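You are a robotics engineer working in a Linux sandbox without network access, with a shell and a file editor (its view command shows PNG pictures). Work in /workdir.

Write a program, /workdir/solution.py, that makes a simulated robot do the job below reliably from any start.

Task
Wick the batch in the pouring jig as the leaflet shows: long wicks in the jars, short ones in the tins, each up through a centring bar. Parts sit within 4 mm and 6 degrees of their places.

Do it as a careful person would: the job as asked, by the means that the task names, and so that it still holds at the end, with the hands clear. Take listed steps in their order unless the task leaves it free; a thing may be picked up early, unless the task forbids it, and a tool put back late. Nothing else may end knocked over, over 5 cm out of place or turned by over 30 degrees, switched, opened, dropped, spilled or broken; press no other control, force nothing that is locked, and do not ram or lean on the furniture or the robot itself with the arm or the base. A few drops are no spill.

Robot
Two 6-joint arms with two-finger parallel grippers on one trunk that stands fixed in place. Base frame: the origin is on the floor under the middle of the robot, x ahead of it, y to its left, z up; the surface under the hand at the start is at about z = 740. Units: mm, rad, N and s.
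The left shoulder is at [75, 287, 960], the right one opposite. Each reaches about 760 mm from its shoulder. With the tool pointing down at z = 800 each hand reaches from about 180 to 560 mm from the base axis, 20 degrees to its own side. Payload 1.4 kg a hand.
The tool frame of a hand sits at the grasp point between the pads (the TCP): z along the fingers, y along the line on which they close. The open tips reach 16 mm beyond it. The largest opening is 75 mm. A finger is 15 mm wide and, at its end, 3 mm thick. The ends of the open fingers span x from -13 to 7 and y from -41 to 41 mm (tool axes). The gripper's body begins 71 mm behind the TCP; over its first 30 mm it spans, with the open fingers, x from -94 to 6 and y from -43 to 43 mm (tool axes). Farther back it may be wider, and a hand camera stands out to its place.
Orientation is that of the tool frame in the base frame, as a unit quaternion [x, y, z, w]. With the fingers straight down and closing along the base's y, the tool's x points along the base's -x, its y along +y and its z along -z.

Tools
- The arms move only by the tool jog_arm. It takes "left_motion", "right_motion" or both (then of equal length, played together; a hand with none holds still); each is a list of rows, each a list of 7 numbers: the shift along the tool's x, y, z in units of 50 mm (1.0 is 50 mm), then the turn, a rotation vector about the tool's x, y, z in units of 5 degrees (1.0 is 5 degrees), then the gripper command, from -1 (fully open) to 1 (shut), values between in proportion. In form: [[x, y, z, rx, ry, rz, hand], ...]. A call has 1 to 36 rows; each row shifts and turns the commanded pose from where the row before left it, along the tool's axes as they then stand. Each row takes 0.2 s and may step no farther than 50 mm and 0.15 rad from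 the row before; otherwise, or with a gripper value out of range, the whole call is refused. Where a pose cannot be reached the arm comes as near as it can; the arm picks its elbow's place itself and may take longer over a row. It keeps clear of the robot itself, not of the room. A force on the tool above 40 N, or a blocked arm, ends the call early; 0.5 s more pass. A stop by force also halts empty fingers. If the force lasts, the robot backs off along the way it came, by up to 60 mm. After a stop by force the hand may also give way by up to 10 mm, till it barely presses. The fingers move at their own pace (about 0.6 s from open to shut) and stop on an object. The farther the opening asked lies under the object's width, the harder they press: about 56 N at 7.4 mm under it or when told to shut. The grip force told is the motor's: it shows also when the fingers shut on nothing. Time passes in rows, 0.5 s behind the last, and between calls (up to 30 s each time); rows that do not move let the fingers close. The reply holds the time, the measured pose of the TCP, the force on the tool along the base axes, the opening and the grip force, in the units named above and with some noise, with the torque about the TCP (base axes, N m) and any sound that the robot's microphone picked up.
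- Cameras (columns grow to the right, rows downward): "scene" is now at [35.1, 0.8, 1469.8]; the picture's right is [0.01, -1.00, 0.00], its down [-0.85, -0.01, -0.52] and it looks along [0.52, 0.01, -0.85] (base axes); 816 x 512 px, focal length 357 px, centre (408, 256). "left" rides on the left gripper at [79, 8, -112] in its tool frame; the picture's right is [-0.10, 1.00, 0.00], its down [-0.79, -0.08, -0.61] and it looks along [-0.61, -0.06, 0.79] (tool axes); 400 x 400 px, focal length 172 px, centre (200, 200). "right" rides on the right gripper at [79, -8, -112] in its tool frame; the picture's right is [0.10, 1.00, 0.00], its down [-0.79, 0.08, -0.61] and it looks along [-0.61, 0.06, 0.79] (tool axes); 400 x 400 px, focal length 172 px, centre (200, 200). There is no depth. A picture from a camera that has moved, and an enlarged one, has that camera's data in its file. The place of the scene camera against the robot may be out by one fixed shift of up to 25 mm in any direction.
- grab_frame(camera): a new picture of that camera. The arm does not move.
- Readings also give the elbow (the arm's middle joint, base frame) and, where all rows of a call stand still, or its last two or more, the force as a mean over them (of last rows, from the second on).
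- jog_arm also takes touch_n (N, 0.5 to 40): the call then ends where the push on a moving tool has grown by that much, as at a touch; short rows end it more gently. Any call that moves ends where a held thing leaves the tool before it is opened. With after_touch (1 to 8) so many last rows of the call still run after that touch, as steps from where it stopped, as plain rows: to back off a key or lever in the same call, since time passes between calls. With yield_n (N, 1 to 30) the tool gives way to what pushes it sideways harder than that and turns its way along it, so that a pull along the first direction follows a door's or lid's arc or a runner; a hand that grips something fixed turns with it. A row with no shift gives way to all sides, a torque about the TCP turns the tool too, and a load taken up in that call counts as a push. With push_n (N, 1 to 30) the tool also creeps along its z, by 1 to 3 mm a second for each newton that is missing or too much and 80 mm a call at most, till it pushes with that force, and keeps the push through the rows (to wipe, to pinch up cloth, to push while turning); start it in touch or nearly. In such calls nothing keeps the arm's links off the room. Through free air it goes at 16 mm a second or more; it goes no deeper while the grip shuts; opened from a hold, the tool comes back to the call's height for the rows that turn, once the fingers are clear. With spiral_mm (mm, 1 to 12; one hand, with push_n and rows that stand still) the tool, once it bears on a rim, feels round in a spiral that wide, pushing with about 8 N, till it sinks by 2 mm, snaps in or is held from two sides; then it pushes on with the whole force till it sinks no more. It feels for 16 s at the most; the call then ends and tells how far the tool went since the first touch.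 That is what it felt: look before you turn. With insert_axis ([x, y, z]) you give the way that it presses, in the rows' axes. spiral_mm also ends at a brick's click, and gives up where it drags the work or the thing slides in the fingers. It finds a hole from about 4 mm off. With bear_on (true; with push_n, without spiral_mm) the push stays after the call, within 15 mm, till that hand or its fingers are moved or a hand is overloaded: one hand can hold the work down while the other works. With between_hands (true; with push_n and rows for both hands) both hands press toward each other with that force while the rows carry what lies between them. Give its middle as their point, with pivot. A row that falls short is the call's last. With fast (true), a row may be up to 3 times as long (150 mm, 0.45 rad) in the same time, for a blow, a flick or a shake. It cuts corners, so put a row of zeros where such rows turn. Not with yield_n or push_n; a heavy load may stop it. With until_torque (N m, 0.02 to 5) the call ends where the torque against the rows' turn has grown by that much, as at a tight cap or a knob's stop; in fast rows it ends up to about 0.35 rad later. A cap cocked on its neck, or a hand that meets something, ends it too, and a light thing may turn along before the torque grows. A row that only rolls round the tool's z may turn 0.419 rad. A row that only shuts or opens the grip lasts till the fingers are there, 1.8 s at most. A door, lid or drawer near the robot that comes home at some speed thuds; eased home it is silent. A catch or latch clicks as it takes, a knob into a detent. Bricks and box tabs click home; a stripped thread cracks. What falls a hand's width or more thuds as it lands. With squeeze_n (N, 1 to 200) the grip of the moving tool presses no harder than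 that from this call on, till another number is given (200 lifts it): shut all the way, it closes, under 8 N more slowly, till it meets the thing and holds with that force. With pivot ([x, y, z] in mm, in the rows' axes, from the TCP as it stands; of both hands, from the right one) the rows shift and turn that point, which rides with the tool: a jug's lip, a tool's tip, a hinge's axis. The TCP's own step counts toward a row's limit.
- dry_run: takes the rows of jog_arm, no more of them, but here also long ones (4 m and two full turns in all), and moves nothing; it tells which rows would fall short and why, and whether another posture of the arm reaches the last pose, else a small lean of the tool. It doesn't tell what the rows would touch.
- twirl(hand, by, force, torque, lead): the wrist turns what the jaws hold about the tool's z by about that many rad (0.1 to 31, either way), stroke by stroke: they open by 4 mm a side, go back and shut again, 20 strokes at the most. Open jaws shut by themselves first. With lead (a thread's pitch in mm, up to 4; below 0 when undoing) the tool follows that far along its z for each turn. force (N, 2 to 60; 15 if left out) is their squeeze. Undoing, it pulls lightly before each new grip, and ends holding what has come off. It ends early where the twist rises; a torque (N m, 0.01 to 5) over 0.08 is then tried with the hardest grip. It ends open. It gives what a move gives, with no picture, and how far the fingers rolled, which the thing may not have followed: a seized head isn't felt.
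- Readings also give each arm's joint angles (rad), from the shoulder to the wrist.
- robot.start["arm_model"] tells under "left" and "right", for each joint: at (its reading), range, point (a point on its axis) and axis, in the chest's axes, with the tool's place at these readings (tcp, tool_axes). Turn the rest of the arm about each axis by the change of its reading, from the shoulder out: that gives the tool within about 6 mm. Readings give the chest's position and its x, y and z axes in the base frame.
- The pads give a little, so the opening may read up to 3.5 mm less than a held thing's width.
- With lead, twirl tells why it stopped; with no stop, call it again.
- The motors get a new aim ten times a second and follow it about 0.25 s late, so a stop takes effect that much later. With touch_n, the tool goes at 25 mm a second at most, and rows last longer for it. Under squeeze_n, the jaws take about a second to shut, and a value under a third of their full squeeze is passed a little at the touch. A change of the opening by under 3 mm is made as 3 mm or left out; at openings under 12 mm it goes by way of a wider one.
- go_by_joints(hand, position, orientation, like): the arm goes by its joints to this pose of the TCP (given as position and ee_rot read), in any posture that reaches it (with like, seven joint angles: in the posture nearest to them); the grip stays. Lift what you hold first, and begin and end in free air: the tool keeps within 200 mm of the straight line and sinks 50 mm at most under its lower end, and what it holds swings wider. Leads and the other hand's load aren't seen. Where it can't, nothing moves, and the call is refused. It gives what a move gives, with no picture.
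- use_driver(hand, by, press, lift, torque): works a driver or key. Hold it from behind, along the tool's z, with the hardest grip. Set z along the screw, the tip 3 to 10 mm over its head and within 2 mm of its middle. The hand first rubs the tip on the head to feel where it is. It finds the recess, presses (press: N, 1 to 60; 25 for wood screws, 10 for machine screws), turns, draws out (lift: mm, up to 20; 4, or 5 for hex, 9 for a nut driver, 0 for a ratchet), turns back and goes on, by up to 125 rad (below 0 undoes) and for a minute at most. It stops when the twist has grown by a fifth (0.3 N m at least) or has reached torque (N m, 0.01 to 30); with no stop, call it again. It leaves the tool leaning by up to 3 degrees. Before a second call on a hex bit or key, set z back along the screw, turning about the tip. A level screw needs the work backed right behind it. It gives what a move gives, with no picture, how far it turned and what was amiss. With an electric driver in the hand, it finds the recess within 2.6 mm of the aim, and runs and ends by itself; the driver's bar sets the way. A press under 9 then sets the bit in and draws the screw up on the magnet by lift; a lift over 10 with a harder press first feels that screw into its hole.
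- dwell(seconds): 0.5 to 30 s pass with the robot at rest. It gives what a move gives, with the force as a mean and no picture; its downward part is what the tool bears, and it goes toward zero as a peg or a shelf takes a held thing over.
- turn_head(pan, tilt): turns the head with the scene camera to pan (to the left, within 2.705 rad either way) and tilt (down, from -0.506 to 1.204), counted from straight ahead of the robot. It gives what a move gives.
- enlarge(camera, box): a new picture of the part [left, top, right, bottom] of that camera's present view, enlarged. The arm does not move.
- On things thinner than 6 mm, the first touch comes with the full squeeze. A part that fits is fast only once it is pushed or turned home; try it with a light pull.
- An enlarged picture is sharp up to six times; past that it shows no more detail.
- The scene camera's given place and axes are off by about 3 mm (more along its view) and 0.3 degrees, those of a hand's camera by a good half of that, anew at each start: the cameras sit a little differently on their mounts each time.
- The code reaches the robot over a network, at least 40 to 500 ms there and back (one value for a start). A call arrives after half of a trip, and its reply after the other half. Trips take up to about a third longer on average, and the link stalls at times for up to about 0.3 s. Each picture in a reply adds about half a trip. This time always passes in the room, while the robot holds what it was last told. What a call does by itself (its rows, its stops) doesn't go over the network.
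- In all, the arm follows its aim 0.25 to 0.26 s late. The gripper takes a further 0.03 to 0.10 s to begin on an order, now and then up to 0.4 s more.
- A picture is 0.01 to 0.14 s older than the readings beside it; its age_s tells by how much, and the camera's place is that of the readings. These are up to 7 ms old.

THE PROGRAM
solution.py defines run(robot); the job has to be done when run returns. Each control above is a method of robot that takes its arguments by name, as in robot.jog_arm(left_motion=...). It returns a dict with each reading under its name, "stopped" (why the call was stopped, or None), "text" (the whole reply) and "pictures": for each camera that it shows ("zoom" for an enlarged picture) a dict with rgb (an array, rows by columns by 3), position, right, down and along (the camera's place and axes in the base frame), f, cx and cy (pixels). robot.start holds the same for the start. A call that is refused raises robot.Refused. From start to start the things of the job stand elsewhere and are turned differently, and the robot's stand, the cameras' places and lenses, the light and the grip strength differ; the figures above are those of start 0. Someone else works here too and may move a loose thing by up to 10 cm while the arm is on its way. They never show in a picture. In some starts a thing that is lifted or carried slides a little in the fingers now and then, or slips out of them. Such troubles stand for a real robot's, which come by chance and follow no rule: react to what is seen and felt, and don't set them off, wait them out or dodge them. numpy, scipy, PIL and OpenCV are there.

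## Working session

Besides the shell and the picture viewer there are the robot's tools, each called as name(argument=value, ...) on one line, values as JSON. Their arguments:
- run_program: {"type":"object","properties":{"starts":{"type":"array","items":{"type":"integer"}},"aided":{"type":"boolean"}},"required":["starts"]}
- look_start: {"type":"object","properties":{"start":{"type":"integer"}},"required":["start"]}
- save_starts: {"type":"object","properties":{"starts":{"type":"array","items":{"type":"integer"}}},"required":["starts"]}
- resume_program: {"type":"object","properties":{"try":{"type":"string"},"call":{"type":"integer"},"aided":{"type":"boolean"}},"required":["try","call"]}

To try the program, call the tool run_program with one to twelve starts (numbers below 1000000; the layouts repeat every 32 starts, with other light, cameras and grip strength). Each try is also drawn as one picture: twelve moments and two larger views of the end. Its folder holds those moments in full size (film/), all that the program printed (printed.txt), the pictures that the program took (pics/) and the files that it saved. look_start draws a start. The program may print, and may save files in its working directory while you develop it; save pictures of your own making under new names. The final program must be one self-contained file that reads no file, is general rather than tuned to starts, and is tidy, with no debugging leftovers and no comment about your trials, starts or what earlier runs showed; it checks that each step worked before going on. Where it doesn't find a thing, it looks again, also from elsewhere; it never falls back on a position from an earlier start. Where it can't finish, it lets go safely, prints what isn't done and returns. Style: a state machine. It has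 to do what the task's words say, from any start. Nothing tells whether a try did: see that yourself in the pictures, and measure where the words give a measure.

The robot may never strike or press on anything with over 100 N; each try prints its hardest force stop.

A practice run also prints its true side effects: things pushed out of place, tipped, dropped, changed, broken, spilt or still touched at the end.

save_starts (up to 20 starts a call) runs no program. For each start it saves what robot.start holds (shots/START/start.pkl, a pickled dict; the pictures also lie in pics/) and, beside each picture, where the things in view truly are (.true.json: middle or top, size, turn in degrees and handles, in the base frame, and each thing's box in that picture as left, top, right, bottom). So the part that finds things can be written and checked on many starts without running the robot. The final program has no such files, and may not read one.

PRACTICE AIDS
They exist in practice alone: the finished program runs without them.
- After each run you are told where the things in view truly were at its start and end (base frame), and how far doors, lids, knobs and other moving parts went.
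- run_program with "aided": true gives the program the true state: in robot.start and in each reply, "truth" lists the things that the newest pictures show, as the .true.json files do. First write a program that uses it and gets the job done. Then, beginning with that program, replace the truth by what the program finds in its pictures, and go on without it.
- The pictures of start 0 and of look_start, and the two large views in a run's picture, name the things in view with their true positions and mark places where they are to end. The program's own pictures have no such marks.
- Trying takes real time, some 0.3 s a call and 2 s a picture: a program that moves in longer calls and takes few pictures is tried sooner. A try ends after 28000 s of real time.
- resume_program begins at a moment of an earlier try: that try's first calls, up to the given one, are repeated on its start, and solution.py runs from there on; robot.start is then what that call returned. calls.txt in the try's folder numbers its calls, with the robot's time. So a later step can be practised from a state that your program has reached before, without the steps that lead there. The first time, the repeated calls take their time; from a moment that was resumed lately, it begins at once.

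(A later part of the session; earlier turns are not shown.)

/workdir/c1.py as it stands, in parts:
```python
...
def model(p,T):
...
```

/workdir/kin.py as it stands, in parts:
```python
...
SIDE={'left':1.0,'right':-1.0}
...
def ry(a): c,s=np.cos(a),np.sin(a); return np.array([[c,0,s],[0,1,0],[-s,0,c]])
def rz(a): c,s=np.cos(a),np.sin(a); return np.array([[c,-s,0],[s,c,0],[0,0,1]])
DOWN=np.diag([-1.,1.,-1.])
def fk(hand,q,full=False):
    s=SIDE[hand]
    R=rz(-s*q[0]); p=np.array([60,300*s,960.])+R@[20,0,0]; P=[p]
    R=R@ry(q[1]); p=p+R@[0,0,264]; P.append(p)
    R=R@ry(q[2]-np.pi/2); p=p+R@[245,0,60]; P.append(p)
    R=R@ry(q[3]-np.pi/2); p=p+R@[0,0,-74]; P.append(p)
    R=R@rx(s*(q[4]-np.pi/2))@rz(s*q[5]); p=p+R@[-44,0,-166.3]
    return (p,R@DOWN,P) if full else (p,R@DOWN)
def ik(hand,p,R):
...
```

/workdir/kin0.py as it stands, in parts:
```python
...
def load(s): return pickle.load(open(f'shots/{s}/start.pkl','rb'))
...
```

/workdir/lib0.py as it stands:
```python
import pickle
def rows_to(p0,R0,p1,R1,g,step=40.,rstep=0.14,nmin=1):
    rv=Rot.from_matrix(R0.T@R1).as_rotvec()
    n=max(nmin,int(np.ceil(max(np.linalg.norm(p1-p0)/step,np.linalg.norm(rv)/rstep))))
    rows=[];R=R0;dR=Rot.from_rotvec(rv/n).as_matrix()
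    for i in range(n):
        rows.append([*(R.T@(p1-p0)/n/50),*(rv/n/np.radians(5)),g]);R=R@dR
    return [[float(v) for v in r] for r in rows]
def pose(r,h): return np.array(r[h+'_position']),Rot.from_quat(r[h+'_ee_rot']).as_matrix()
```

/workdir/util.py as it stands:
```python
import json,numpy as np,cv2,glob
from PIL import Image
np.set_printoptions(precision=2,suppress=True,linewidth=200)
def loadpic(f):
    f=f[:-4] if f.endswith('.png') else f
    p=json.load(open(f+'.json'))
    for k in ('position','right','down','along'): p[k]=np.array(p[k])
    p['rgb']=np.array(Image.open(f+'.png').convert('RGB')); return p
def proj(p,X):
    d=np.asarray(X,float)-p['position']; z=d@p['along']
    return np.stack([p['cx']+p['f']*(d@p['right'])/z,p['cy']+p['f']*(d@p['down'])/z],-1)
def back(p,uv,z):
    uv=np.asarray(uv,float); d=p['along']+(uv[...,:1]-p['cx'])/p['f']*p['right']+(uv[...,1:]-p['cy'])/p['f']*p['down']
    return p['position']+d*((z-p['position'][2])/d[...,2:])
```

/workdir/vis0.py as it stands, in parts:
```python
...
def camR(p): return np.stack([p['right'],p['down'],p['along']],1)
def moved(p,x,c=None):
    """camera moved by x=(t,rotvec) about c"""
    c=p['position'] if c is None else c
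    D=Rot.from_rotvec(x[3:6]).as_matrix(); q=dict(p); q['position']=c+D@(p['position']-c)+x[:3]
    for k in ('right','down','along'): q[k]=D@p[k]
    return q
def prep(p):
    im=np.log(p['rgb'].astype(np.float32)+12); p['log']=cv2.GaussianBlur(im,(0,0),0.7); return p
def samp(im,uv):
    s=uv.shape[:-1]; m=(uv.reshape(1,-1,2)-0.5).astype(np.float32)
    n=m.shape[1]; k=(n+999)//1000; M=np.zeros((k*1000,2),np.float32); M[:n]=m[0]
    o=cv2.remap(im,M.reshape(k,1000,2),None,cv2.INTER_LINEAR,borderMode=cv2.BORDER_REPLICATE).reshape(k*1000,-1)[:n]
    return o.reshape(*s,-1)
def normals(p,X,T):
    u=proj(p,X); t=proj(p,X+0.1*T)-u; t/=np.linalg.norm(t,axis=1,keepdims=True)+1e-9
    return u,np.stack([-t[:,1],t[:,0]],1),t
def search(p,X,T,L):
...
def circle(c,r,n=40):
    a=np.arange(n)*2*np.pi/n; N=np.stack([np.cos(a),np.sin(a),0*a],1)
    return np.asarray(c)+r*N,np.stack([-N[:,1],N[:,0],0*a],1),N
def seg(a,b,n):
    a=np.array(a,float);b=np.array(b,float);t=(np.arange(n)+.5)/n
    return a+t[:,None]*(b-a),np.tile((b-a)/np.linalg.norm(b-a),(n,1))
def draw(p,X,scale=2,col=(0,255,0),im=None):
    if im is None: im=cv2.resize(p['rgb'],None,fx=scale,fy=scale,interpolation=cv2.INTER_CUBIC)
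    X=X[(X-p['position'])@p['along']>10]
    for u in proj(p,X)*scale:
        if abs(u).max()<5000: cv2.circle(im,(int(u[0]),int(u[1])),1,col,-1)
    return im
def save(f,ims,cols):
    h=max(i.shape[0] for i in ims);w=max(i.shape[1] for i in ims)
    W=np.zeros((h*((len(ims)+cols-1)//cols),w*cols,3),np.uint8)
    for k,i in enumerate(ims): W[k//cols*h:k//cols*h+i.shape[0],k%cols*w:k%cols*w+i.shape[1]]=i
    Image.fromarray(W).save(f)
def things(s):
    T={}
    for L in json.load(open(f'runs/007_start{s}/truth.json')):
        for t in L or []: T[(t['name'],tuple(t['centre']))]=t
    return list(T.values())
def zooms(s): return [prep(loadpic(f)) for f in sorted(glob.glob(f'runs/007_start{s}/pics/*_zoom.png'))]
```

```bash
cd /workdir; cat > c2.py <<'EOF'
from vis0 import *
C=pickle.load(open('scal.pkl','rb'))
ims=[]
for s in (2,4):
    p=moved(zooms(s)[1],C[s])
    ims.append(cv2.resize(p['rgb'][:256,200:816],None,fx=2.5,fy=2.5,interpolation=cv2.INTER_CUBIC))
L=pickle.load(open('runs/007_start2/cal.pkl','rb'))
save('v/a.png',[cv2.resize(l['pic']['rgb'],None,fx=1,fy=1) for l in L[:8]],4)
p=moved(prep(loadpic('runs/004_start0/pics/012_zoom')),C[0])
print('front bottom',back(p,[(400,373),(800,373)],740))
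for z in (760,765,770,775): print(z,back(p,[(400,347),(400,147),(250,246),(458,246),(666,246),(140,210)],z)[:,:2].ravel())
p=moved(prep(loadpic('runs/004_start0/pics/013_zoom')),C[0])
for z in (760,765,770,775): print(z,back(p,[(200,359),(94,453),(301,456),(417,440)],z)[:,:2].ravel())
EOF
python3 c2.py
```

```text
front bottom [[440.7  120.8  740.  ]
 [441.19 -31.21 740.  ]]
760 [440.85 118.56 530.45 126.89 484.4  180.45 484.66 100.27 484.92  20.09 500.58 225.61]
765 [438.11 117.75 527.09 126.02 481.35 179.2  481.61  99.58 481.87  19.96 497.42 224.04]
770 [435.37 116.93 523.72 125.14 478.31 177.95 478.57  98.89 478.82  19.84 494.26 222.47]
775 [432.64 116.11 520.35 124.26 475.27 176.69 475.52  98.2  475.77  19.72 491.1  220.9 ]
760 [ 530.24 -104.35  486.52  -60.15  485.43 -139.88  492.79 -185.59]
765 [ 526.87 -103.6   483.46  -59.71  482.38 -138.88  489.68 -184.27]
770 [ 523.51 -102.85  480.4   -59.27  479.33 -137.88  486.58 -182.95]
775 [ 520.14 -102.1   477.34  -58.83  476.28 -136.88  483.48 -181.62]
```

View /workdir/v/a.png

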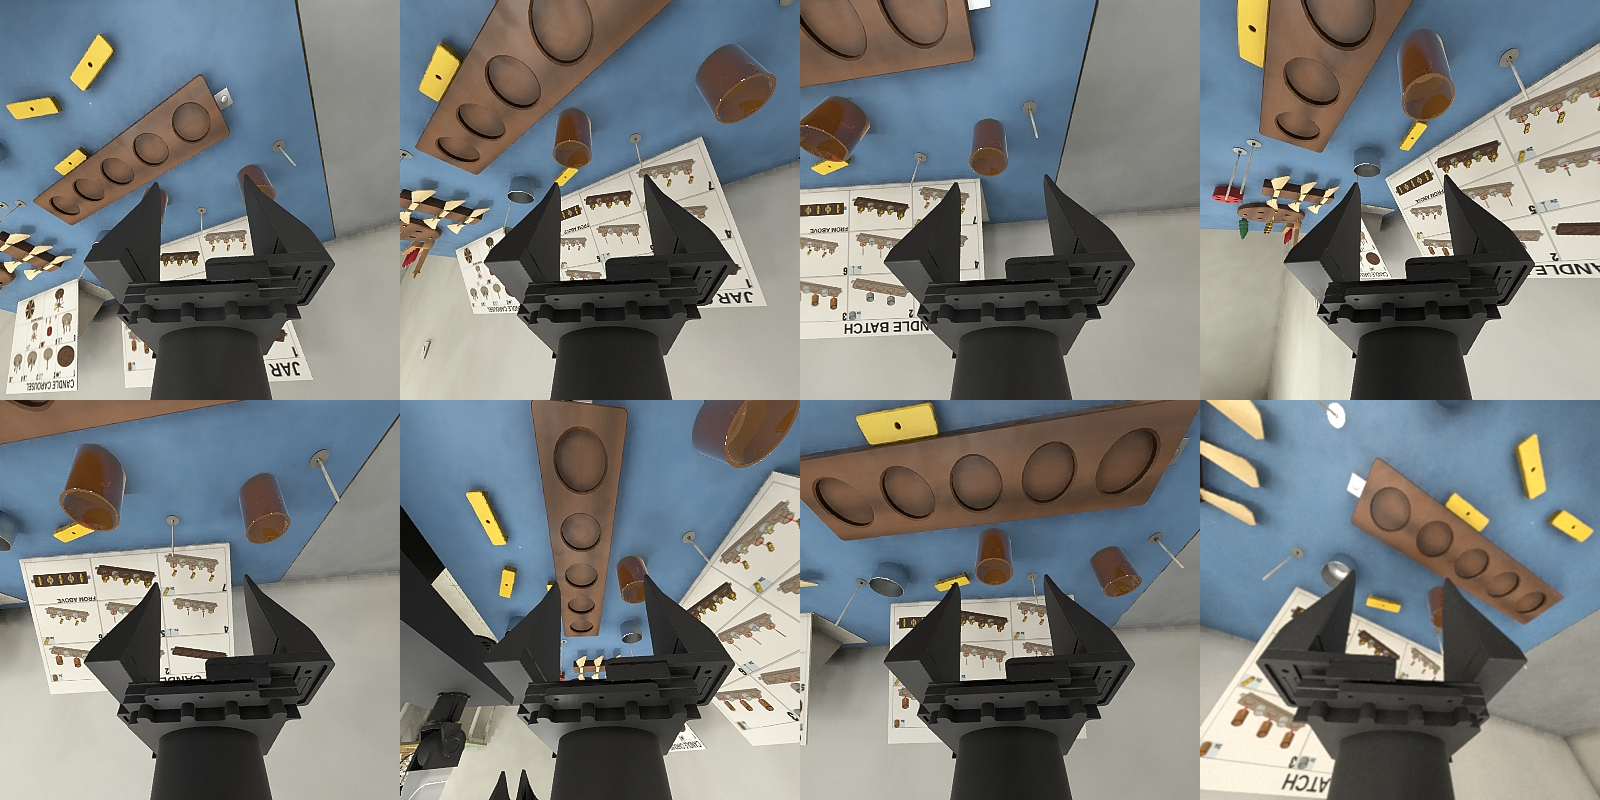

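```bash
cd /workdir; cat > c3.py <<'EOF'
from vis0 import *
import c1
C=pickle.load(open('scal.pkl','rb'))
def jigmodel(p,J,g=(205,45,760,80,29.7,27.7,758,752)):
    l,w,top,pitch,ro,ri,zi,zf=g
    R=rz(J[2]);c=np.array([J[0],J[1],0]);eye=R.T@(p['position']-c);Xs=[];Ts=[];K=[]
    for a,b,n in (((w,-l+8),(w,l-8),60),((w-8,l),(-w+8,l),14),((-w,l-8),(-w,-l+8),60),((-w+8,-l),(w-8,-l),14)):
        X,D=seg((*a,top),(*b,top),n);N=np.array([D[0,1],-D[0,0],0])
        Xs.append(X);Ts.append(D);K.append(np.zeros(n))
        if N@(eye-X[0])>15 and n>20: Xs.append(X-[0,0,top-740]);Ts.append(D);K.append(np.ones(n))
    for k in range(-2,3):
        X,D,N=circle((0,k*pitch,top),ro,40);v=eye-X;v/=np.linalg.norm(v,axis=1,keepdims=True);f=(N*v).sum(1)
        m=f>0.3;Xs.append(X[m]);Ts.append(D[m]);K.append(2+np.zeros(m.sum()))
        X,D,N=circle((0,k*pitch,zi),ri,40);m=f<-0.3;Xs.append(X[m]);Ts.append(D[m]);K.append(3+np.zeros(m.sum()))
        X,D,N=circle((0,k*pitch,zf),ri,40);Xs.append(X[m]);Ts.append(D[m]);K.append(4+np.zeros(m.sum()))
    return np.vstack(Xs)@R.T+c,np.vstack(Ts)@R.T,np.concatenate(K)
def score(p,X,D,w=1.5):
    u,n,t=normals(p,X,D); return np.minimum(np.linalg.norm(samp(p['log'],u+w*n)-samp(p['log'],u-w*n),axis=1),.5).sum()
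def findjig(s):
    Z=[moved(p,C[s]) for p in zooms(s)];p=Z[0];best=(-1,)
    X,D,K=jigmodel(p,(435,50,0))
    for x in range(360,520,4):
        for y in range(-120,220,4):
            sc=score(p,X+[x-435,y-50,0],D)
            if sc>best[0]: best=(sc,x,y)
    J=np.array([best[1],best[2],0.])
    for L in (6,4,2,2):
        M=[jigmodel(p,J) for p in Z[1:]];O=[search(p,X,D,L) for p,(X,D,K) in zip(Z[1:],M)]
        def f(d): return np.concatenate([((proj(p,(X-[*J[:2],0])@rz(d[2]).T+[*(J[:2]+d[:2]),0])-m)*n).sum(1)[ok&(K<3)] for p,(X,D,K),(m,n,ok) in zip(Z[1:],M,O)])
        r=least_squares(f,np.zeros(3),loss='cauchy',f_scale=.6,x_scale=[1,1,.003]);J=J+r.x
    return J,np.median(abs(r.fun))
def handfit(p,J,T,tcp):
    def mod(p):
        X,D,K=jigmodel(p,J);X2,D2=c1.model(p,T);X=np.vstack([X,X2]);D=np.vstack([D,D2]);K=np.r_[K,5+np.zeros(len(X2))]
        u=proj(p,X);ok=((X-p['position'])@p['along']>30)&(u[:,0]>2)&(u[:,0]<398)&(u[:,1]>2)&(u[:,1]<235)
        dark=cv2.dilate((p['rgb'].max(2)<70).astype(np.uint8)*(np.arange(400)[:,None]>170),np.ones((5,5)))
        ok&=samp(dark.astype(np.float32),u)[:,0]<.5
        return X[ok],D[ok],K[ok]
    X,D,K=mod(p);cands=[]
    Rc=camR(p)
    for a in np.arange(-7,7.1,.7):
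        for b in np.arange(-7,7.1,.7):
            for c in np.arange(-6,6.1,2):
                x=np.r_[0,0,0,Rc@np.radians([a,b,c])];cands.append((score(moved(p,x),X,D,2),x))
    cands.sort(key=lambda c:-c[0]);out=[]
    for sc,x in cands[:40:5]:
        for L in (8,6,6,4,3,2,2):
            q=moved(p,x);X,D,K=mod(q);m,n,ok=search(q,X,D,L)
            f=lambda x: np.r_[((proj(moved(p,x),X)-m)*n).sum(1)[ok],x[:3]/60,x[3:]/.2]
            r=least_squares(f,x,loss='cauchy',f_scale=L/5,x_scale=[1,1,1,.003,.003,.003],max_nfev=8);x=r.x
        out.append(((abs(r.fun)<.6).sum(),len(X),x,r))
    return max(out,key=lambda o:o[0]),mod
if __name__=='__main__':
    import sys
    for s in map(int,sys.argv[1:]):
        J,e=findjig(s);print('start',s,J[:2],np.degrees(J[2]).round(2),e.round(2));T=things(s)
        L=pickle.load(open(f'runs/007_start{s}/cal.pkl','rb'));ims=[]
        for l in L:
            p=prep(l['pic']);tcp=np.array(l['r'][l['h']+'_position'])
            (n,N,x,r),mod=handfit(p,J,T,tcp);D=Rot.from_rotvec(x[3:]).as_matrix()
            dt=p['position']+x[:3]+D@(tcp-p['position'])-tcp
            print(l['h'][0],tcp,n,N,'dTCP',dt,'rot',np.degrees(x[3:]))
            l['x']=x;l['n']=(n,N);l['jac']=r.jac;q=moved(p,x);ims.append(draw(q,mod(q)[0],2)[:500]);del p['log']
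        pickle.dump((J,L),open(f'v/fit{s}.pkl','wb'));save(f'v/f{s}.png',[cv2.resize(i,None,fx=.5,fy=.5,interpolation=cv2.INTER_AREA) for i in ims],4)
EOF
time python3 c3.py 0 2
```

```text
start 0 [485.27  20.06] -0.03 0.27
l [397.2 189.8 921.6] 200 219 dTCP [-0.99 -5.9  -3.22] rot [-1.36 -2.85  0.44]
l [451.2  90.  907.1] 431 518 dTCP [-1.18 -7.33  0.77] rot [-1.41 -2.38  0.01]
l [480.7 239.3 901.7] 339 355 dTCP [ 0.63 -2.84  0.22] rot [-1.11 -3.22 -0.07]
l [449.7   7.4 907.9] 380 452 dTCP [-4.52 -8.69  2.46] rot [-1.61 -2.12 -0.26]
l [482.6 138.1 908.3] 385 449 dTCP [-1.18 -6.    2.48] rot [-1.32 -2.75 -0.15]
l [400.4 123.3 901.4] 281 304 dTCP [-2.67 -6.61 -1.24] rot [-1.34 -2.39  0.43]
l [416.9  43.5 892.2] 502 565 dTCP [-0.69 -7.54 -1.67] rot [-1.71 -2.15  0.21]
r [ 398.9 -109.9  922.2] 267 301 dTCP [-1.66 -3.82 -3.62] rot [-2.16 -0.51 -2.32]
r [446.9 -12.  903.2] 417 499 dTCP [-2.13 -3.58 -5.84] rot [-1.77 -0.11 -2.78]
r [ 484.3 -160.3  895.5] 346 410 dTCP [-1.5  -2.29 -5.02] rot [-1.55  0.35 -2.8 ]
r [445.7  69.8 903. ] 335 384 dTCP [-3.32 -3.04 -8.11] rot [-1.8   0.14 -2.78]
r [480.5 -59.5 905.7] 416 525 dTCP [-0.55 -2.64 -6.44] rot [-1.09 -0.18 -2.79]
r [401.3 -41.  902.3] 292 361 dTCP [-1.15 -7.6  -4.15] rot [-2.87 -0.52 -2.74]
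r [421.1  39.  893.8] 491 603 dTCP [ 1.88 -4.06 -5.7 ] rot [-1.84 -0.52 -2.67]
start 2 [384.01  18.03] 0.06 0.3
l [398.2 189.5 921.6] 336 417 dTCP [-4.53 -2.93 -0.14] rot [-0.23 -2.31 -0.96]
l [450.5  89.4 905.6] 304 355 dTCP [-5.51 -2.87  1.79] rot [ 0.29 -2.33 -0.98]
l [480.2 240.8 901.6] 138 146 dTCP [-5.18 -1.58  3.21] rot [ 0.38 -2.02 -0.85]
l [450.    8.1 906.6] 285 327 dTCP [-7.87 -3.94  1.26] rot [ 0.39 -2.79 -0.83]
l [481.8 138.2 906.3] 108 118 dTCP [-8.85 -3.29  0.88] rot [ 0.35 -2.95 -0.97]
l [401.1 122.9 901.1] 218 237 dTCP [-1.15 -1.87  1.43] rot [ 0.23 -2.37 -0.97]
l [416.8  43.2 892.3] 357 452 dTCP [-8.22 -5.04 -0.36] rot [-0.08 -2.94 -0.98]
r [ 399.2 -109.5  923.6] 272 402 dTCP [ 4.25 -2.8  -4.07] rot [-1.51  0.69  0.28]
r [448.6 -11.3 903.5] 284 320 dTCP [ 1.11 -5.78 -5.56] rot [-1.85 -0.2   0.14]
r [ 484.3 -160.5  895.6] 137 165 dTCP [ 0.46 -6.37 -5.36] rot [-0.86  0.22  0.11]
r [448.4  69.3 903.6] 215 237 dTCP [ 0.31 -4.77 -6.99] rot [-2.06 -0.43  0.12]
r [480.7 -59.5 905.8] 105 136 dTCP [ 1.01 -4.73 -5.2 ] rot [-2.28  0.16 -0.17]
r [400.7 -43.2 902. ] 213 304 dTCP [ 1.21 -2.95 -4.93] rot [-2.21  0.05 -0.12]
r [421.  39. 894.] 340 440 dTCP [ 2.68 -8.68 -5.26] rot [-2.06 -0.24  0.15]
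real	0m31.410s
user	0m31.246s
sys	0m0.128s
```

View /workdir/v/f0.png

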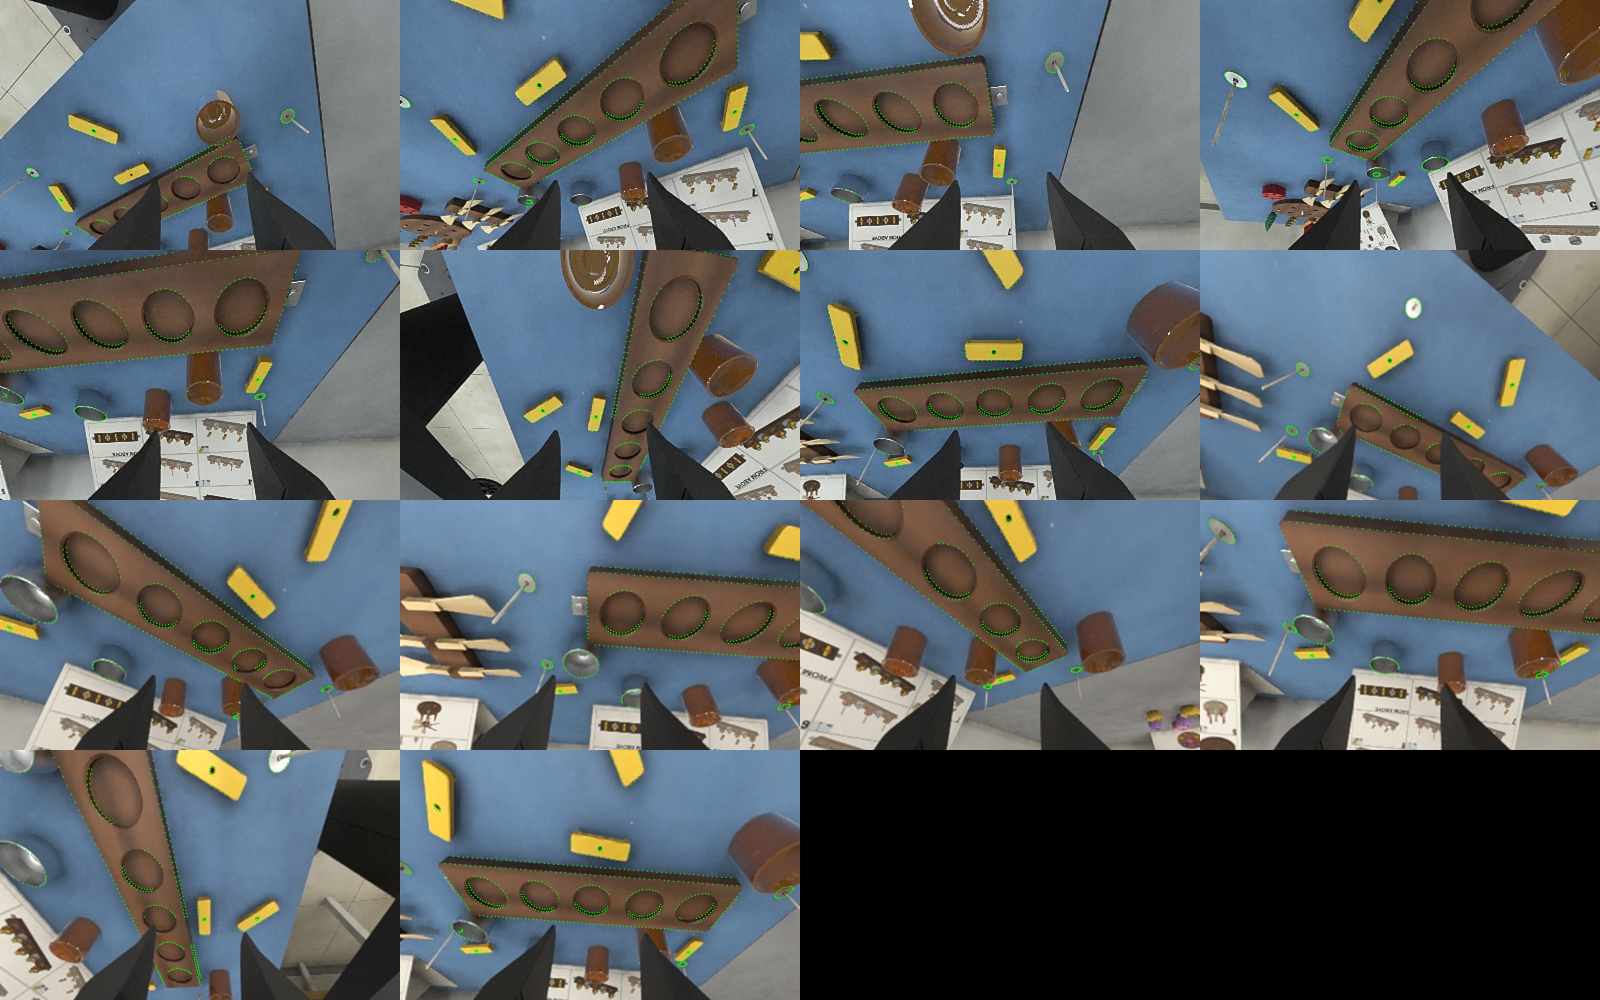

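```bash
cd /workdir; (OMP_NUM_THREADS=1 python3 c3.py 1 3 4 5 6 > v/o1.txt &  OMP_NUM_THREADS=1 python3 c3.py 7 8 9 10 11 > v/o2.txt; wait); grep start v/o1.txt v/o2.txt
cat > c4.py <<'EOF'
from vis0 import *
def jac(h,q):
    p,R=fk(h,q);J=np.zeros((6,6))
    for i in range(6):
        d=q.copy();d[i]+=1e-5;p2,R2=fk(h,d);J[:3,i]=(p2-p)/1e-5;J[3:,i]=Rot.from_matrix(R2@R.T).as_rotvec()/1e-5
    return J
def data():
    out=[]
    for s in range(12):
        J,L=pickle.load(open(f'v/fit{s}.pkl','rb'))
        for h in SIDE:
            D=[];qp=np.array([-1.1,0.0,1.6,1.4,np.pi/2,0])
            for l in L:
                if l['h']!=h: continue
                q=ik(h,np.array(l['r'][h+'_position']),Rot.from_quat(l['r'][h+'_ee_rot']).as_matrix());p=l['pic'];x=l['x'];tcp,R=fk(h,q)
                dt=x[:3]+Rot.from_rotvec(x[3:]).apply(tcp-p['position'])+p['position']-tcp
                H=l['jac'].T@l['jac'];Cv=np.linalg.inv(H)*1.5**2
                A=np.eye(6);r=tcp-p['position'];A[:3,3:]=-np.array([[0,-r[2],r[1]],[r[2],0,-r[0]],[-r[1],r[0],0]]);Cv=A@Cv@A.T
                if l['n'][0]>0.6*l['n'][1] and l['n'][0]>150: D.append(dict(q=q,e=np.r_[dt,x[3:]],C=Cv,J=jac(h,q),R=R,dirn=np.sign(q-qp),qc=ik(h,l['p'],l['R']),p=tcp))
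                qp=q
            out.append((s,h,D))
    return out
if __name__=='__main__':
    A=data();U=np.r_[1,1,1,[57.3]*3]
    print('meas sd',np.median([np.sqrt(np.diag(d['C']))*U for s,h,D in A for d in D],0))
    def tool(d): return np.block([[d['R'],np.zeros((3,3))],[np.zeros((3,3)),d['R']]])
    models={'base':lambda d:np.eye(6),'tool':tool,'joint':lambda d:d['J'],'joint+tool':lambda d:np.hstack([d['J'],tool(d)]),
     'joint+tool+back':lambda d:np.hstack([d['J'],tool(d),d['J']*d['dirn']*.3])}
    for name,f in models.items():
        res=[];P=[]
        for s,h,D in A:
            M=np.vstack([f(d)*U[:,None]*np.r_[1,1,1,3,3,3][:,None] for d in D]);y=np.concatenate([d['e']*U*np.r_[1,1,1,3,3,3] for d in D])
            pr={'base':[1e-2]*3+[1]*3,'tool':[1e-2]*3+[1]*3,'joint':[1]*6,'joint+tool':[30]*6+[.2]*3+[10]*3}.get(name,[30]*6+[.2]*3+[10]*3+[50]*6)
            x=np.linalg.lstsq(np.vstack([M,np.diag(pr)]),np.r_[y,np.zeros(len(pr))],rcond=None)[0]
            res.append((y-M@x).reshape(-1,6)/np.r_[1,1,1,3,3,3]);P.append(x)
            if name=='joint+tool': print(s,h[0],len(D),np.degrees(x[:6]),x[6:9],np.degrees(x[9:12]),np.sqrt((res[-1]**2).mean(0)))
        print(name,np.sqrt((np.vstack(res)**2).mean(0)))
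EOF
python3 c4.py
```

```text
v/o1.txt:start 1 [433.71 -29.06] -0.56 0.77
v/o1.txt:start 3 [434.95 120.42] 0.08 0.38
v/o1.txt:start 4 [402.93  15.27] -0.05 0.61
v/o1.txt:start 5 [435.63 120.19] -0.06 0.32
v/o1.txt:start 6 [435.98 170.36] -0.24 0.47
v/o2.txt:start 7 [385.48  70.37] -0.04 0.26
v/o2.txt:start 8 [435.48  70.18] 0.04 0.35
v/o2.txt:start 9 [388.76 -79.17] 0.51 0.61
v/o2.txt:start 10 [384.64 114.51] 0.12 0.44
v/o2.txt:start 11 [435.75 120.68] -0.07 0.39
meas sd [1.19 0.88 0.75 0.25 0.44 0.15]
base [2.14 1.95 1.99 0.55 0.74 0.24]
tool [2.84 2.5  1.62 0.8  0.99 0.21]
joint [2.18 1.63 1.35 0.36 0.63 0.24]
0 l 7 [ 0.8  -2.3   3.15 -3.35 -0.01  0.13] [-0.41 -0.43  3.06] [-0.02 -0.38 -0.77] [0.68 1.59 0.89 0.33 0.22 0.22]
0 r 7 [0.12 0.58 0.29 0.08 2.42 0.57] [ 1.53  3.36 -0.74] [-0.06  0.19  1.74] [0.94 0.89 0.56 0.28 0.2  0.17]
1 l 7 [-0.43  1.72 -0.6   1.1   0.61  0.03] [ 1.    0.13 -6.52] [ 0.97 -0.06 -0.4 ] [1.44 1.84 1.45 0.31 0.21 0.27]
1 r 7 [ 0.71  0.04  0.79 -0.39  2.25  0.46] [ 4.62  1.73 -2.45] [ 0.23 -0.41  2.42] [0.79 0.69 0.62 0.26 0.14 0.23]
2 l 5 [ 1.59 -1.46  2.08 -2.29  1.48 -0.14] [ 4.35  1.58 -0.66] [ 0.05 -0.43 -0.37] [0.56 0.63 0.89 0.54 0.28 0.23]
2 r 5 [ 0.14  0.8   1.24 -0.49  1.59 -0.18] [-4.71 -1.41 -5.65] [-0.17 -0.31 -0.19] [0.65 1.23 0.41 0.24 0.27 0.28]
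3 l 7 [-0.42  1.45 -0.76  0.98  0.69  0.23] [ 1.62 -1.49 -1.67] [ 0.12 -0.03 -0.6 ] [0.76 1.25 0.83 0.12 0.16 0.2 ]
3 r 7 [ 0.62  0.47  0.35 -0.62  1.68  0.13] [-3.1  -0.23  1.73] [-0.07 -0.3   1.45] [0.51 0.8  1.04 0.28 0.24 0.21]
4 l 3 [ 1.29  4.15 -5.42  1.5   4.79 -0.15] [-0.11  3.92 -1.72] [ 2.4  -0.08 -2.59] [1.09 0.7  1.21 0.27 0.44 0.24]
4 r 3 [ 1.17  1.24 -1.64 -1.93  4.36  0.21] [-0.51 -2.67 -4.19] [-2.75 -1.03  4.62] [1.65 0.38 0.25 0.12 0.45 0.24]
5 l 7 [ 0.03  1.89 -1.04  1.07  1.01 -0.77] [-0.06  3.43 -2.75] [0.6  0.44 3.43] [1.29 1.39 0.59 0.32 0.33 0.12]
5 r 7 [-0.   -0.51  1.65 -1.48 -0.38 -0.21] [-0.06 -0.67 -2.4 ] [ 0.02 -0.18 -1.21] [1.12 0.78 1.4  0.35 0.52 0.19]
6 l 7 [ 0.36  0.16  0.78 -1.18 -0.07 -0.74] [-0.43  4.14 -3.53] [ 0.53 -0.46  2.46] [1.69 0.89 0.98 0.3  0.64 0.23]
6 r 7 [-1.18  2.   -0.87  1.66  0.47  0.71] [ 1.33  3.97 -9.35] [-1.07  0.01  2.37] [1.14 1.47 0.74 0.37 0.34 0.22]
7 l 5 [-0.13  2.46 -1.23  1.32  1.87 -0.05] [-2.11  0.21 -7.64] [0.54 0.23 0.25] [0.6  1.26 0.44 0.15 0.13 0.14]
7 r 5 [-0.67  2.95 -2.52  2.56  1.38  0.24] [-1.37  1.55 -7.64] [-0.74  0.19  0.58] [0.61 1.62 0.48 0.11 0.18 0.15]
8 l 7 [-0.67  1.32 -0.69  0.82 -0.46 -0.84] [ 1.64  4.   -0.84] [-0.01  0.47  3.49] [1.4  1.23 0.62 0.4  0.38 0.2 ]
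8 r 7 [ 1.69 -1.76  2.95 -3.26  0.94 -0.87] [ 1.44 -6.25 -0.25] [-0.17 -0.64 -1.49] [1.18 1.54 1.11 0.35 0.43 0.17]
9 l 5 [ 0.03  1.55 -0.37  0.91  3.57  0.44] [-0.4   0.34 -9.52] [ 0.8  -0.09 -4.29] [0.79 1.58 1.54 0.61 0.24 0.38]
9 r 4 [ 0.16  1.1  -0.27 -1.05 -0.97 -0.34] [ 1.02 -3.02 -4.45] [-2.05 -0.97 -0.03] [2.64 0.93 0.95 0.4  0.9  0.09]
10 l 6 [-0.79  1.42 -1.23  0.8  -0.42  0.21] [ 0.9  -2.15 -2.98] [0.05 0.21 0.31] [2.87 1.91 2.22 0.59 1.21 0.23]
10 r 5 [-0.21  3.26 -0.74  1.57  1.76 -0.6 ] [ -0.47  -4.17 -19.66] [-0.93 -1.85 -1.22] [1.44 3.52 2.13 0.48 1.06 0.49]
11 l 7 [ 1.22  0.89 -0.25 -0.05  4.12  0.13] [ 0.48  0.26 -3.94] [ 0.49 -0.42 -1.47] [1.84 1.38 0.87 0.38 0.55 0.16]
11 r 7 [ 0.39 -0.56  1.52 -1.24  0.62  0.26] [0.95 0.1  0.15] [-0.26 -0.46  2.2 ] [0.85 0.93 1.25 0.27 0.31 0.17]
joint+tool [1.31 1.4  1.09 0.35 0.48 0.23]
joint+tool+back [1.16 1.12 0.94 0.35 0.5  0.22]
```

```bash
cd /workdir
cat kin.py | sed '/^if __name__/,$d' > solution.py; cat lib0.py >> solution.py; cat >> solution.py <<'EOF'
import json,time
def tool(az,tilt,roll=0): return rz(np.radians(az))@ry(-np.radians(tilt))@rz(np.radians(roll))@DOWN
def proj(p,X):
    d=np.asarray(X,float)-p['position']; z=d@p['along']
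    return np.stack([p['cx']+p['f']*(d@p['right'])/z,p['cy']+p['f']*(d@p['down'])/z],-1)
def run(robot):
    def go(h,p,R): return robot.go_by_joints(hand=h,position=[float(v) for v in p],orientation=list(Rot.from_matrix(R).as_quat()))
    def park(h): go(h,*fk(h,[-1.1,0.0,1.6,1.4,np.pi/2,0]))
    for h in SIDE: park(h)
    r=robot.turn_head(pan=0.0,tilt=0.9)
    pic=robot.grab_frame(camera='scene')['pictures']['scene']
    G=[]
    h='left'
    for q in ([0.7,0.2,1.5,0.3,np.pi/2,0],[0.7,0.2,1.5,0.3,np.pi/2,1.0],[0.7,0.2,1.5,0.3,np.pi/2,-1.0],[0.7,0.2,1.5,0.3,np.pi/2,1.8],[0.7,0.2,1.5,0.3,np.pi/2,-1.8],[0.7,0.2,1.7,1.2,np.pi/2,0]):
        p,R=fk(h,q);go(h,p,R);r=robot.dwell(seconds=.5)
        c=proj(pic,p-R[:,2]*75-R[:,0]*20);w=62
        z=robot.enlarge(camera='scene',box=[c[0]-w*1.6,c[1]-w,c[0]+w*1.6,c[1]+w])['pictures']['zoom']
        G.append(dict(r=r,pic=z))
    pickle.dump(G,open('grip.pkl','wb'))
    F=[]
    for q0 in (ik(h,np.array([450,50,900.]),tool(0,25)),):
        p,R=fk(h,q0);go(h,p,R);robot.dwell(seconds=.5);qc=q0.copy()
        for j in range(6):
            st=[.002,.003,.003,.004,.004,.006][j]
            for d in [6]+[1]*5+[-1]*14+[3]:
                qc=qc.copy();qc[j]+=d*st;p2,R2=fk(h,qc)
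                r=robot.jog_arm(left_motion=rows_to(p,R,p2,R2,-1));p,R=p2,R2
                F.append((j,qc,r))
    pickle.dump(F,open('fric.pkl','wb'))
    V=[]
    for X,az,tilt,hh in (((393,210,808),-15,-10,'left'),((393,210,808),-15,20,'left'),((456,304,790),0,30,'left'),((554,-193,780),10,20,'right'),((381,-145,756),20,45,'right')):
        R=tool(az,tilt);p=np.array(X)+[0,0,45 if tilt<40 else 110]
        if hh=='right': park('left')
        try:
            go(hh,p+[0,0,60],R);go(hh,p,R)
        except robot.Refused: continue
        r=robot.dwell(seconds=.5);pic=robot.grab_frame(camera=hh)['pictures'][hh];c=proj(pic,np.array(X)-[0,0,15]);w=65
        c=np.clip(c,w,400-w);z=robot.enlarge(camera=hh,box=[c[0]-w,c[1]-w,c[0]+w,c[1]+w])['pictures']['zoom'];V.append(dict(r=r,pic=pic,z=z))
        go(hh,p+[0,0,60],R)
    pickle.dump(V,open('views.pkl','wb'))
EOF
```

```text
(no output)
```

run_program(starts=[0])

```text
start 0: the program ran to its end; ended at 160 s after 182 calls; force stops 0; side effects: none; picture: runs/008_start0/film.png
truly, at the start (base frame, mm): amber jar middle [393.0, 210.0, 774.0], turned 167.0 degrees; long wick middle [314.0, -145.0, 789.0], turned -59.0 degrees; low tin middle [627.0, -93.0, 760.0], turned 71.0 degrees; centring bar middle [321.0, 36.0, 748.0], turned 36.0 degrees; amber jar middle [559.0, 133.0, 774.0], turned 13.0 degrees; long wick middle [462.0, -261.0, 789.0], turned -61.0 degrees; centring bar middle [409.0, 28.0, 748.0], turned -95.0 degrees; low tin middle [554.0, -193.0, 760.0], turned 10.0 degrees; short wick middle [456.0, 304.0, 775.0], turned -54.0 degrees; centring bar middle [381.0, -145.0, 748.0], turned -32.0 degrees; amber jar middle [641.0, 35.0, 774.0], turned -105.0 degrees; long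 wick middle [592.0, -261.0, 789.0], turned -81.0 degrees; centring bar middle [647.0, -242.0, 748.0], turned -79.0 degrees; rotor hub middle [390.0, -490.0, 755.0], turned -90.0 degrees; rotor vane middle [484.0, -472.0, 764.0], turned -90.0 degrees; rotor vane middle [484.0, -354.0, 764.0], turned 90.0 degrees
truly, at the end (base frame, mm): amber jar middle [390.0, 114.0, 774.0], turned 165.0 degrees; long wick middle [314.0, -145.0, 789.0], turned -59.0 degrees; centring bar middle [598.0, 223.0, 748.0], turned 170.0 degrees; low tin middle [627.0, -93.0, 760.0], turned 71.0 degrees; short wick middle [666.0, 244.0, 775.0], turned 90.0 degrees; centring bar middle [321.0, 36.0, 748.0], turned 36.0 degrees; amber jar middle [559.0, 133.0, 774.0], turned 13.0 degrees; long wick middle [462.0, -261.0, 789.0], turned -61.0 degrees; centring bar middle [409.0, 28.0, 748.0], turned -95.0 degrees; low tin middle [554.0, -193.0, 760.0], turned 10.0 degrees; short wick middle [456.0, 304.0, 775.0], turned -54.0 degrees; centring bar middle [381.0, -145.0, 748.0], turned -32.0 degrees; amber jar middle [641.0, 35.0, 774.0], turned -105.0 degrees; long wick middle [592.0, -261.0, 789.0], turned -81.0 degrees; centring bar middle [647.0, -242.0, 748.0], turned -79.0 degrees; rotor vane middle [484.0, -354.0, 764.0], turned 90.0 degrees
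```

```bash
cd /workdir; cat > c5.py <<'EOF'
from vis0 import *
d='runs/008_start0/'
F=pickle.load(open(d+'fric.pkl','rb'))
def qof(r,h='left'): return ik(h,np.array(r[h+'_position']),Rot.from_quat(r[h+'_ee_rot']).as_matrix())
for j in range(6):
    A=[(qc[j],qof(r)[j],r['left_joint angles'][j+(j>1)]) for k,qc,r in F if k==j];A=np.array(A);A=(A-A[0,0])*1000
    print(j,'cmd',' '.join('%5.0f'%v for v in A[:,0]));print('  act',' '.join('%5.1f'%v for v in A[:,1]));print('  rd ',' '.join('%5.1f'%v for v in A[:,2]))
G=pickle.load(open(d+'grip.pkl','rb'));save('v/a.png',[g['pic']['rgb'] for g in G],2)
V=pickle.load(open(d+'views.pkl','rb'));save('v/b.png',[v['pic']['rgb'] for v in V][:4]+[v['z']['rgb'] for v in V][:4],4)
EOF
python3 c5.py
```

```text
0 cmd     0     2     4     6     8    10     8     6     4     2     0    -2    -4    -6    -8   -10   -12   -14   -16   -18   -12
  act  -5.5  -2.0   0.2   3.8   6.8   7.3   7.2   6.5   5.9   3.0   2.7   1.7   1.4   0.8  -0.9  -3.8  -7.5 -11.7 -12.9 -14.0 -13.7
  rd   -5.5  -1.5   0.5   3.5   7.5   7.5   7.5   7.5   5.5   3.5   3.5   1.5   1.5   0.5  -1.5  -3.5  -6.5 -12.5 -12.5 -13.5 -13.5
1 cmd     0     3     6     9    12    15    12     9     6     3     0    -3    -6    -9   -12   -15   -18   -21   -24   -27   -18
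  act -13.7  -4.9  -4.5  -1.2   0.9   0.6   0.8   0.6   1.9   1.9   1.0   1.2   1.4   1.3   0.1  -3.3  -1.8  -7.1  -7.3 -12.8 -11.4
  rd  -14.6  -4.6  -4.6  -0.6   1.4   1.4   1.4   1.4   1.4   1.4  -0.6   1.4   1.4  -0.6  -0.6  -2.6  -2.6  -5.6  -7.6 -11.6 -11.6
2 cmd     0     3     6     9    12    15    12     9     6     3     0    -3    -6    -9   -12   -15   -18   -21   -24   -27   -18
  act -11.5   1.9   3.5   5.8   9.1  12.9  11.6  14.4   7.1   7.3   6.8   2.2   2.7  -2.6 -13.4 -17.5 -15.4 -16.3 -19.6 -20.0 -20.2
  rd  -10.6   1.4   3.4   5.4   6.4  13.4  12.4  12.4   6.4   6.4   5.4   3.4   3.4  -3.6 -10.6 -15.6 -14.6 -15.6 -17.6 -19.6 -17.6
3 cmd     0     4     8    12    16    20    16    12     8     4     0    -4    -8   -12   -16   -20   -24   -28   -32   -36   -24
  act -13.1   0.8   0.7   0.6   9.9   9.7   9.8   9.7  10.7   9.5  10.0   1.9   2.4  -8.7  -8.7 -17.6 -15.0 -17.2 -25.9 -26.4 -26.3
  rd  -10.8   1.2   1.2   1.2  11.2  11.2  11.2  13.2  11.2  10.2  10.2   1.2   1.2  -9.8  -7.8 -16.8 -16.8 -16.8 -24.8 -24.8 -24.8
4 cmd     0     4     8    12    16    20    16    12     8     4     0    -4    -8   -12   -16   -20   -24   -28   -32   -36   -24
  act  -7.6  -7.6  -5.7  -2.5   2.3   3.4   6.5   7.0   6.5   5.1   4.2   5.8  -0.4  -0.0 -14.3 -15.5 -13.9 -13.9 -26.4 -27.4 -24.4
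  rd   -7.4  -7.4  -4.4  -2.4   1.6   4.6   8.6   8.6   6.6   6.6   4.6   4.6   1.6   1.6 -14.4 -14.4 -14.4 -14.4 -26.4 -26.4 -25.4
5 cmd     0     6    12    18    24    30    24    18    12     6     0    -6   -12   -18   -24   -30   -36   -42   -48   -54   -36
  act  -6.6  -1.1   1.5  12.6  14.1  21.4  21.4  22.4  19.9  15.9   8.6   3.2  -2.8  -7.1 -18.5 -18.2 -30.9 -30.7 -43.4 -42.6 -38.6
  rd   -6.2  -1.2   1.8  12.8  12.8  21.8  22.8  22.8  17.8  15.8   8.8   3.8  -3.2  -6.2 -19.2 -19.2 -31.2 -31.2 -43.2 -43.2 -39.2
```

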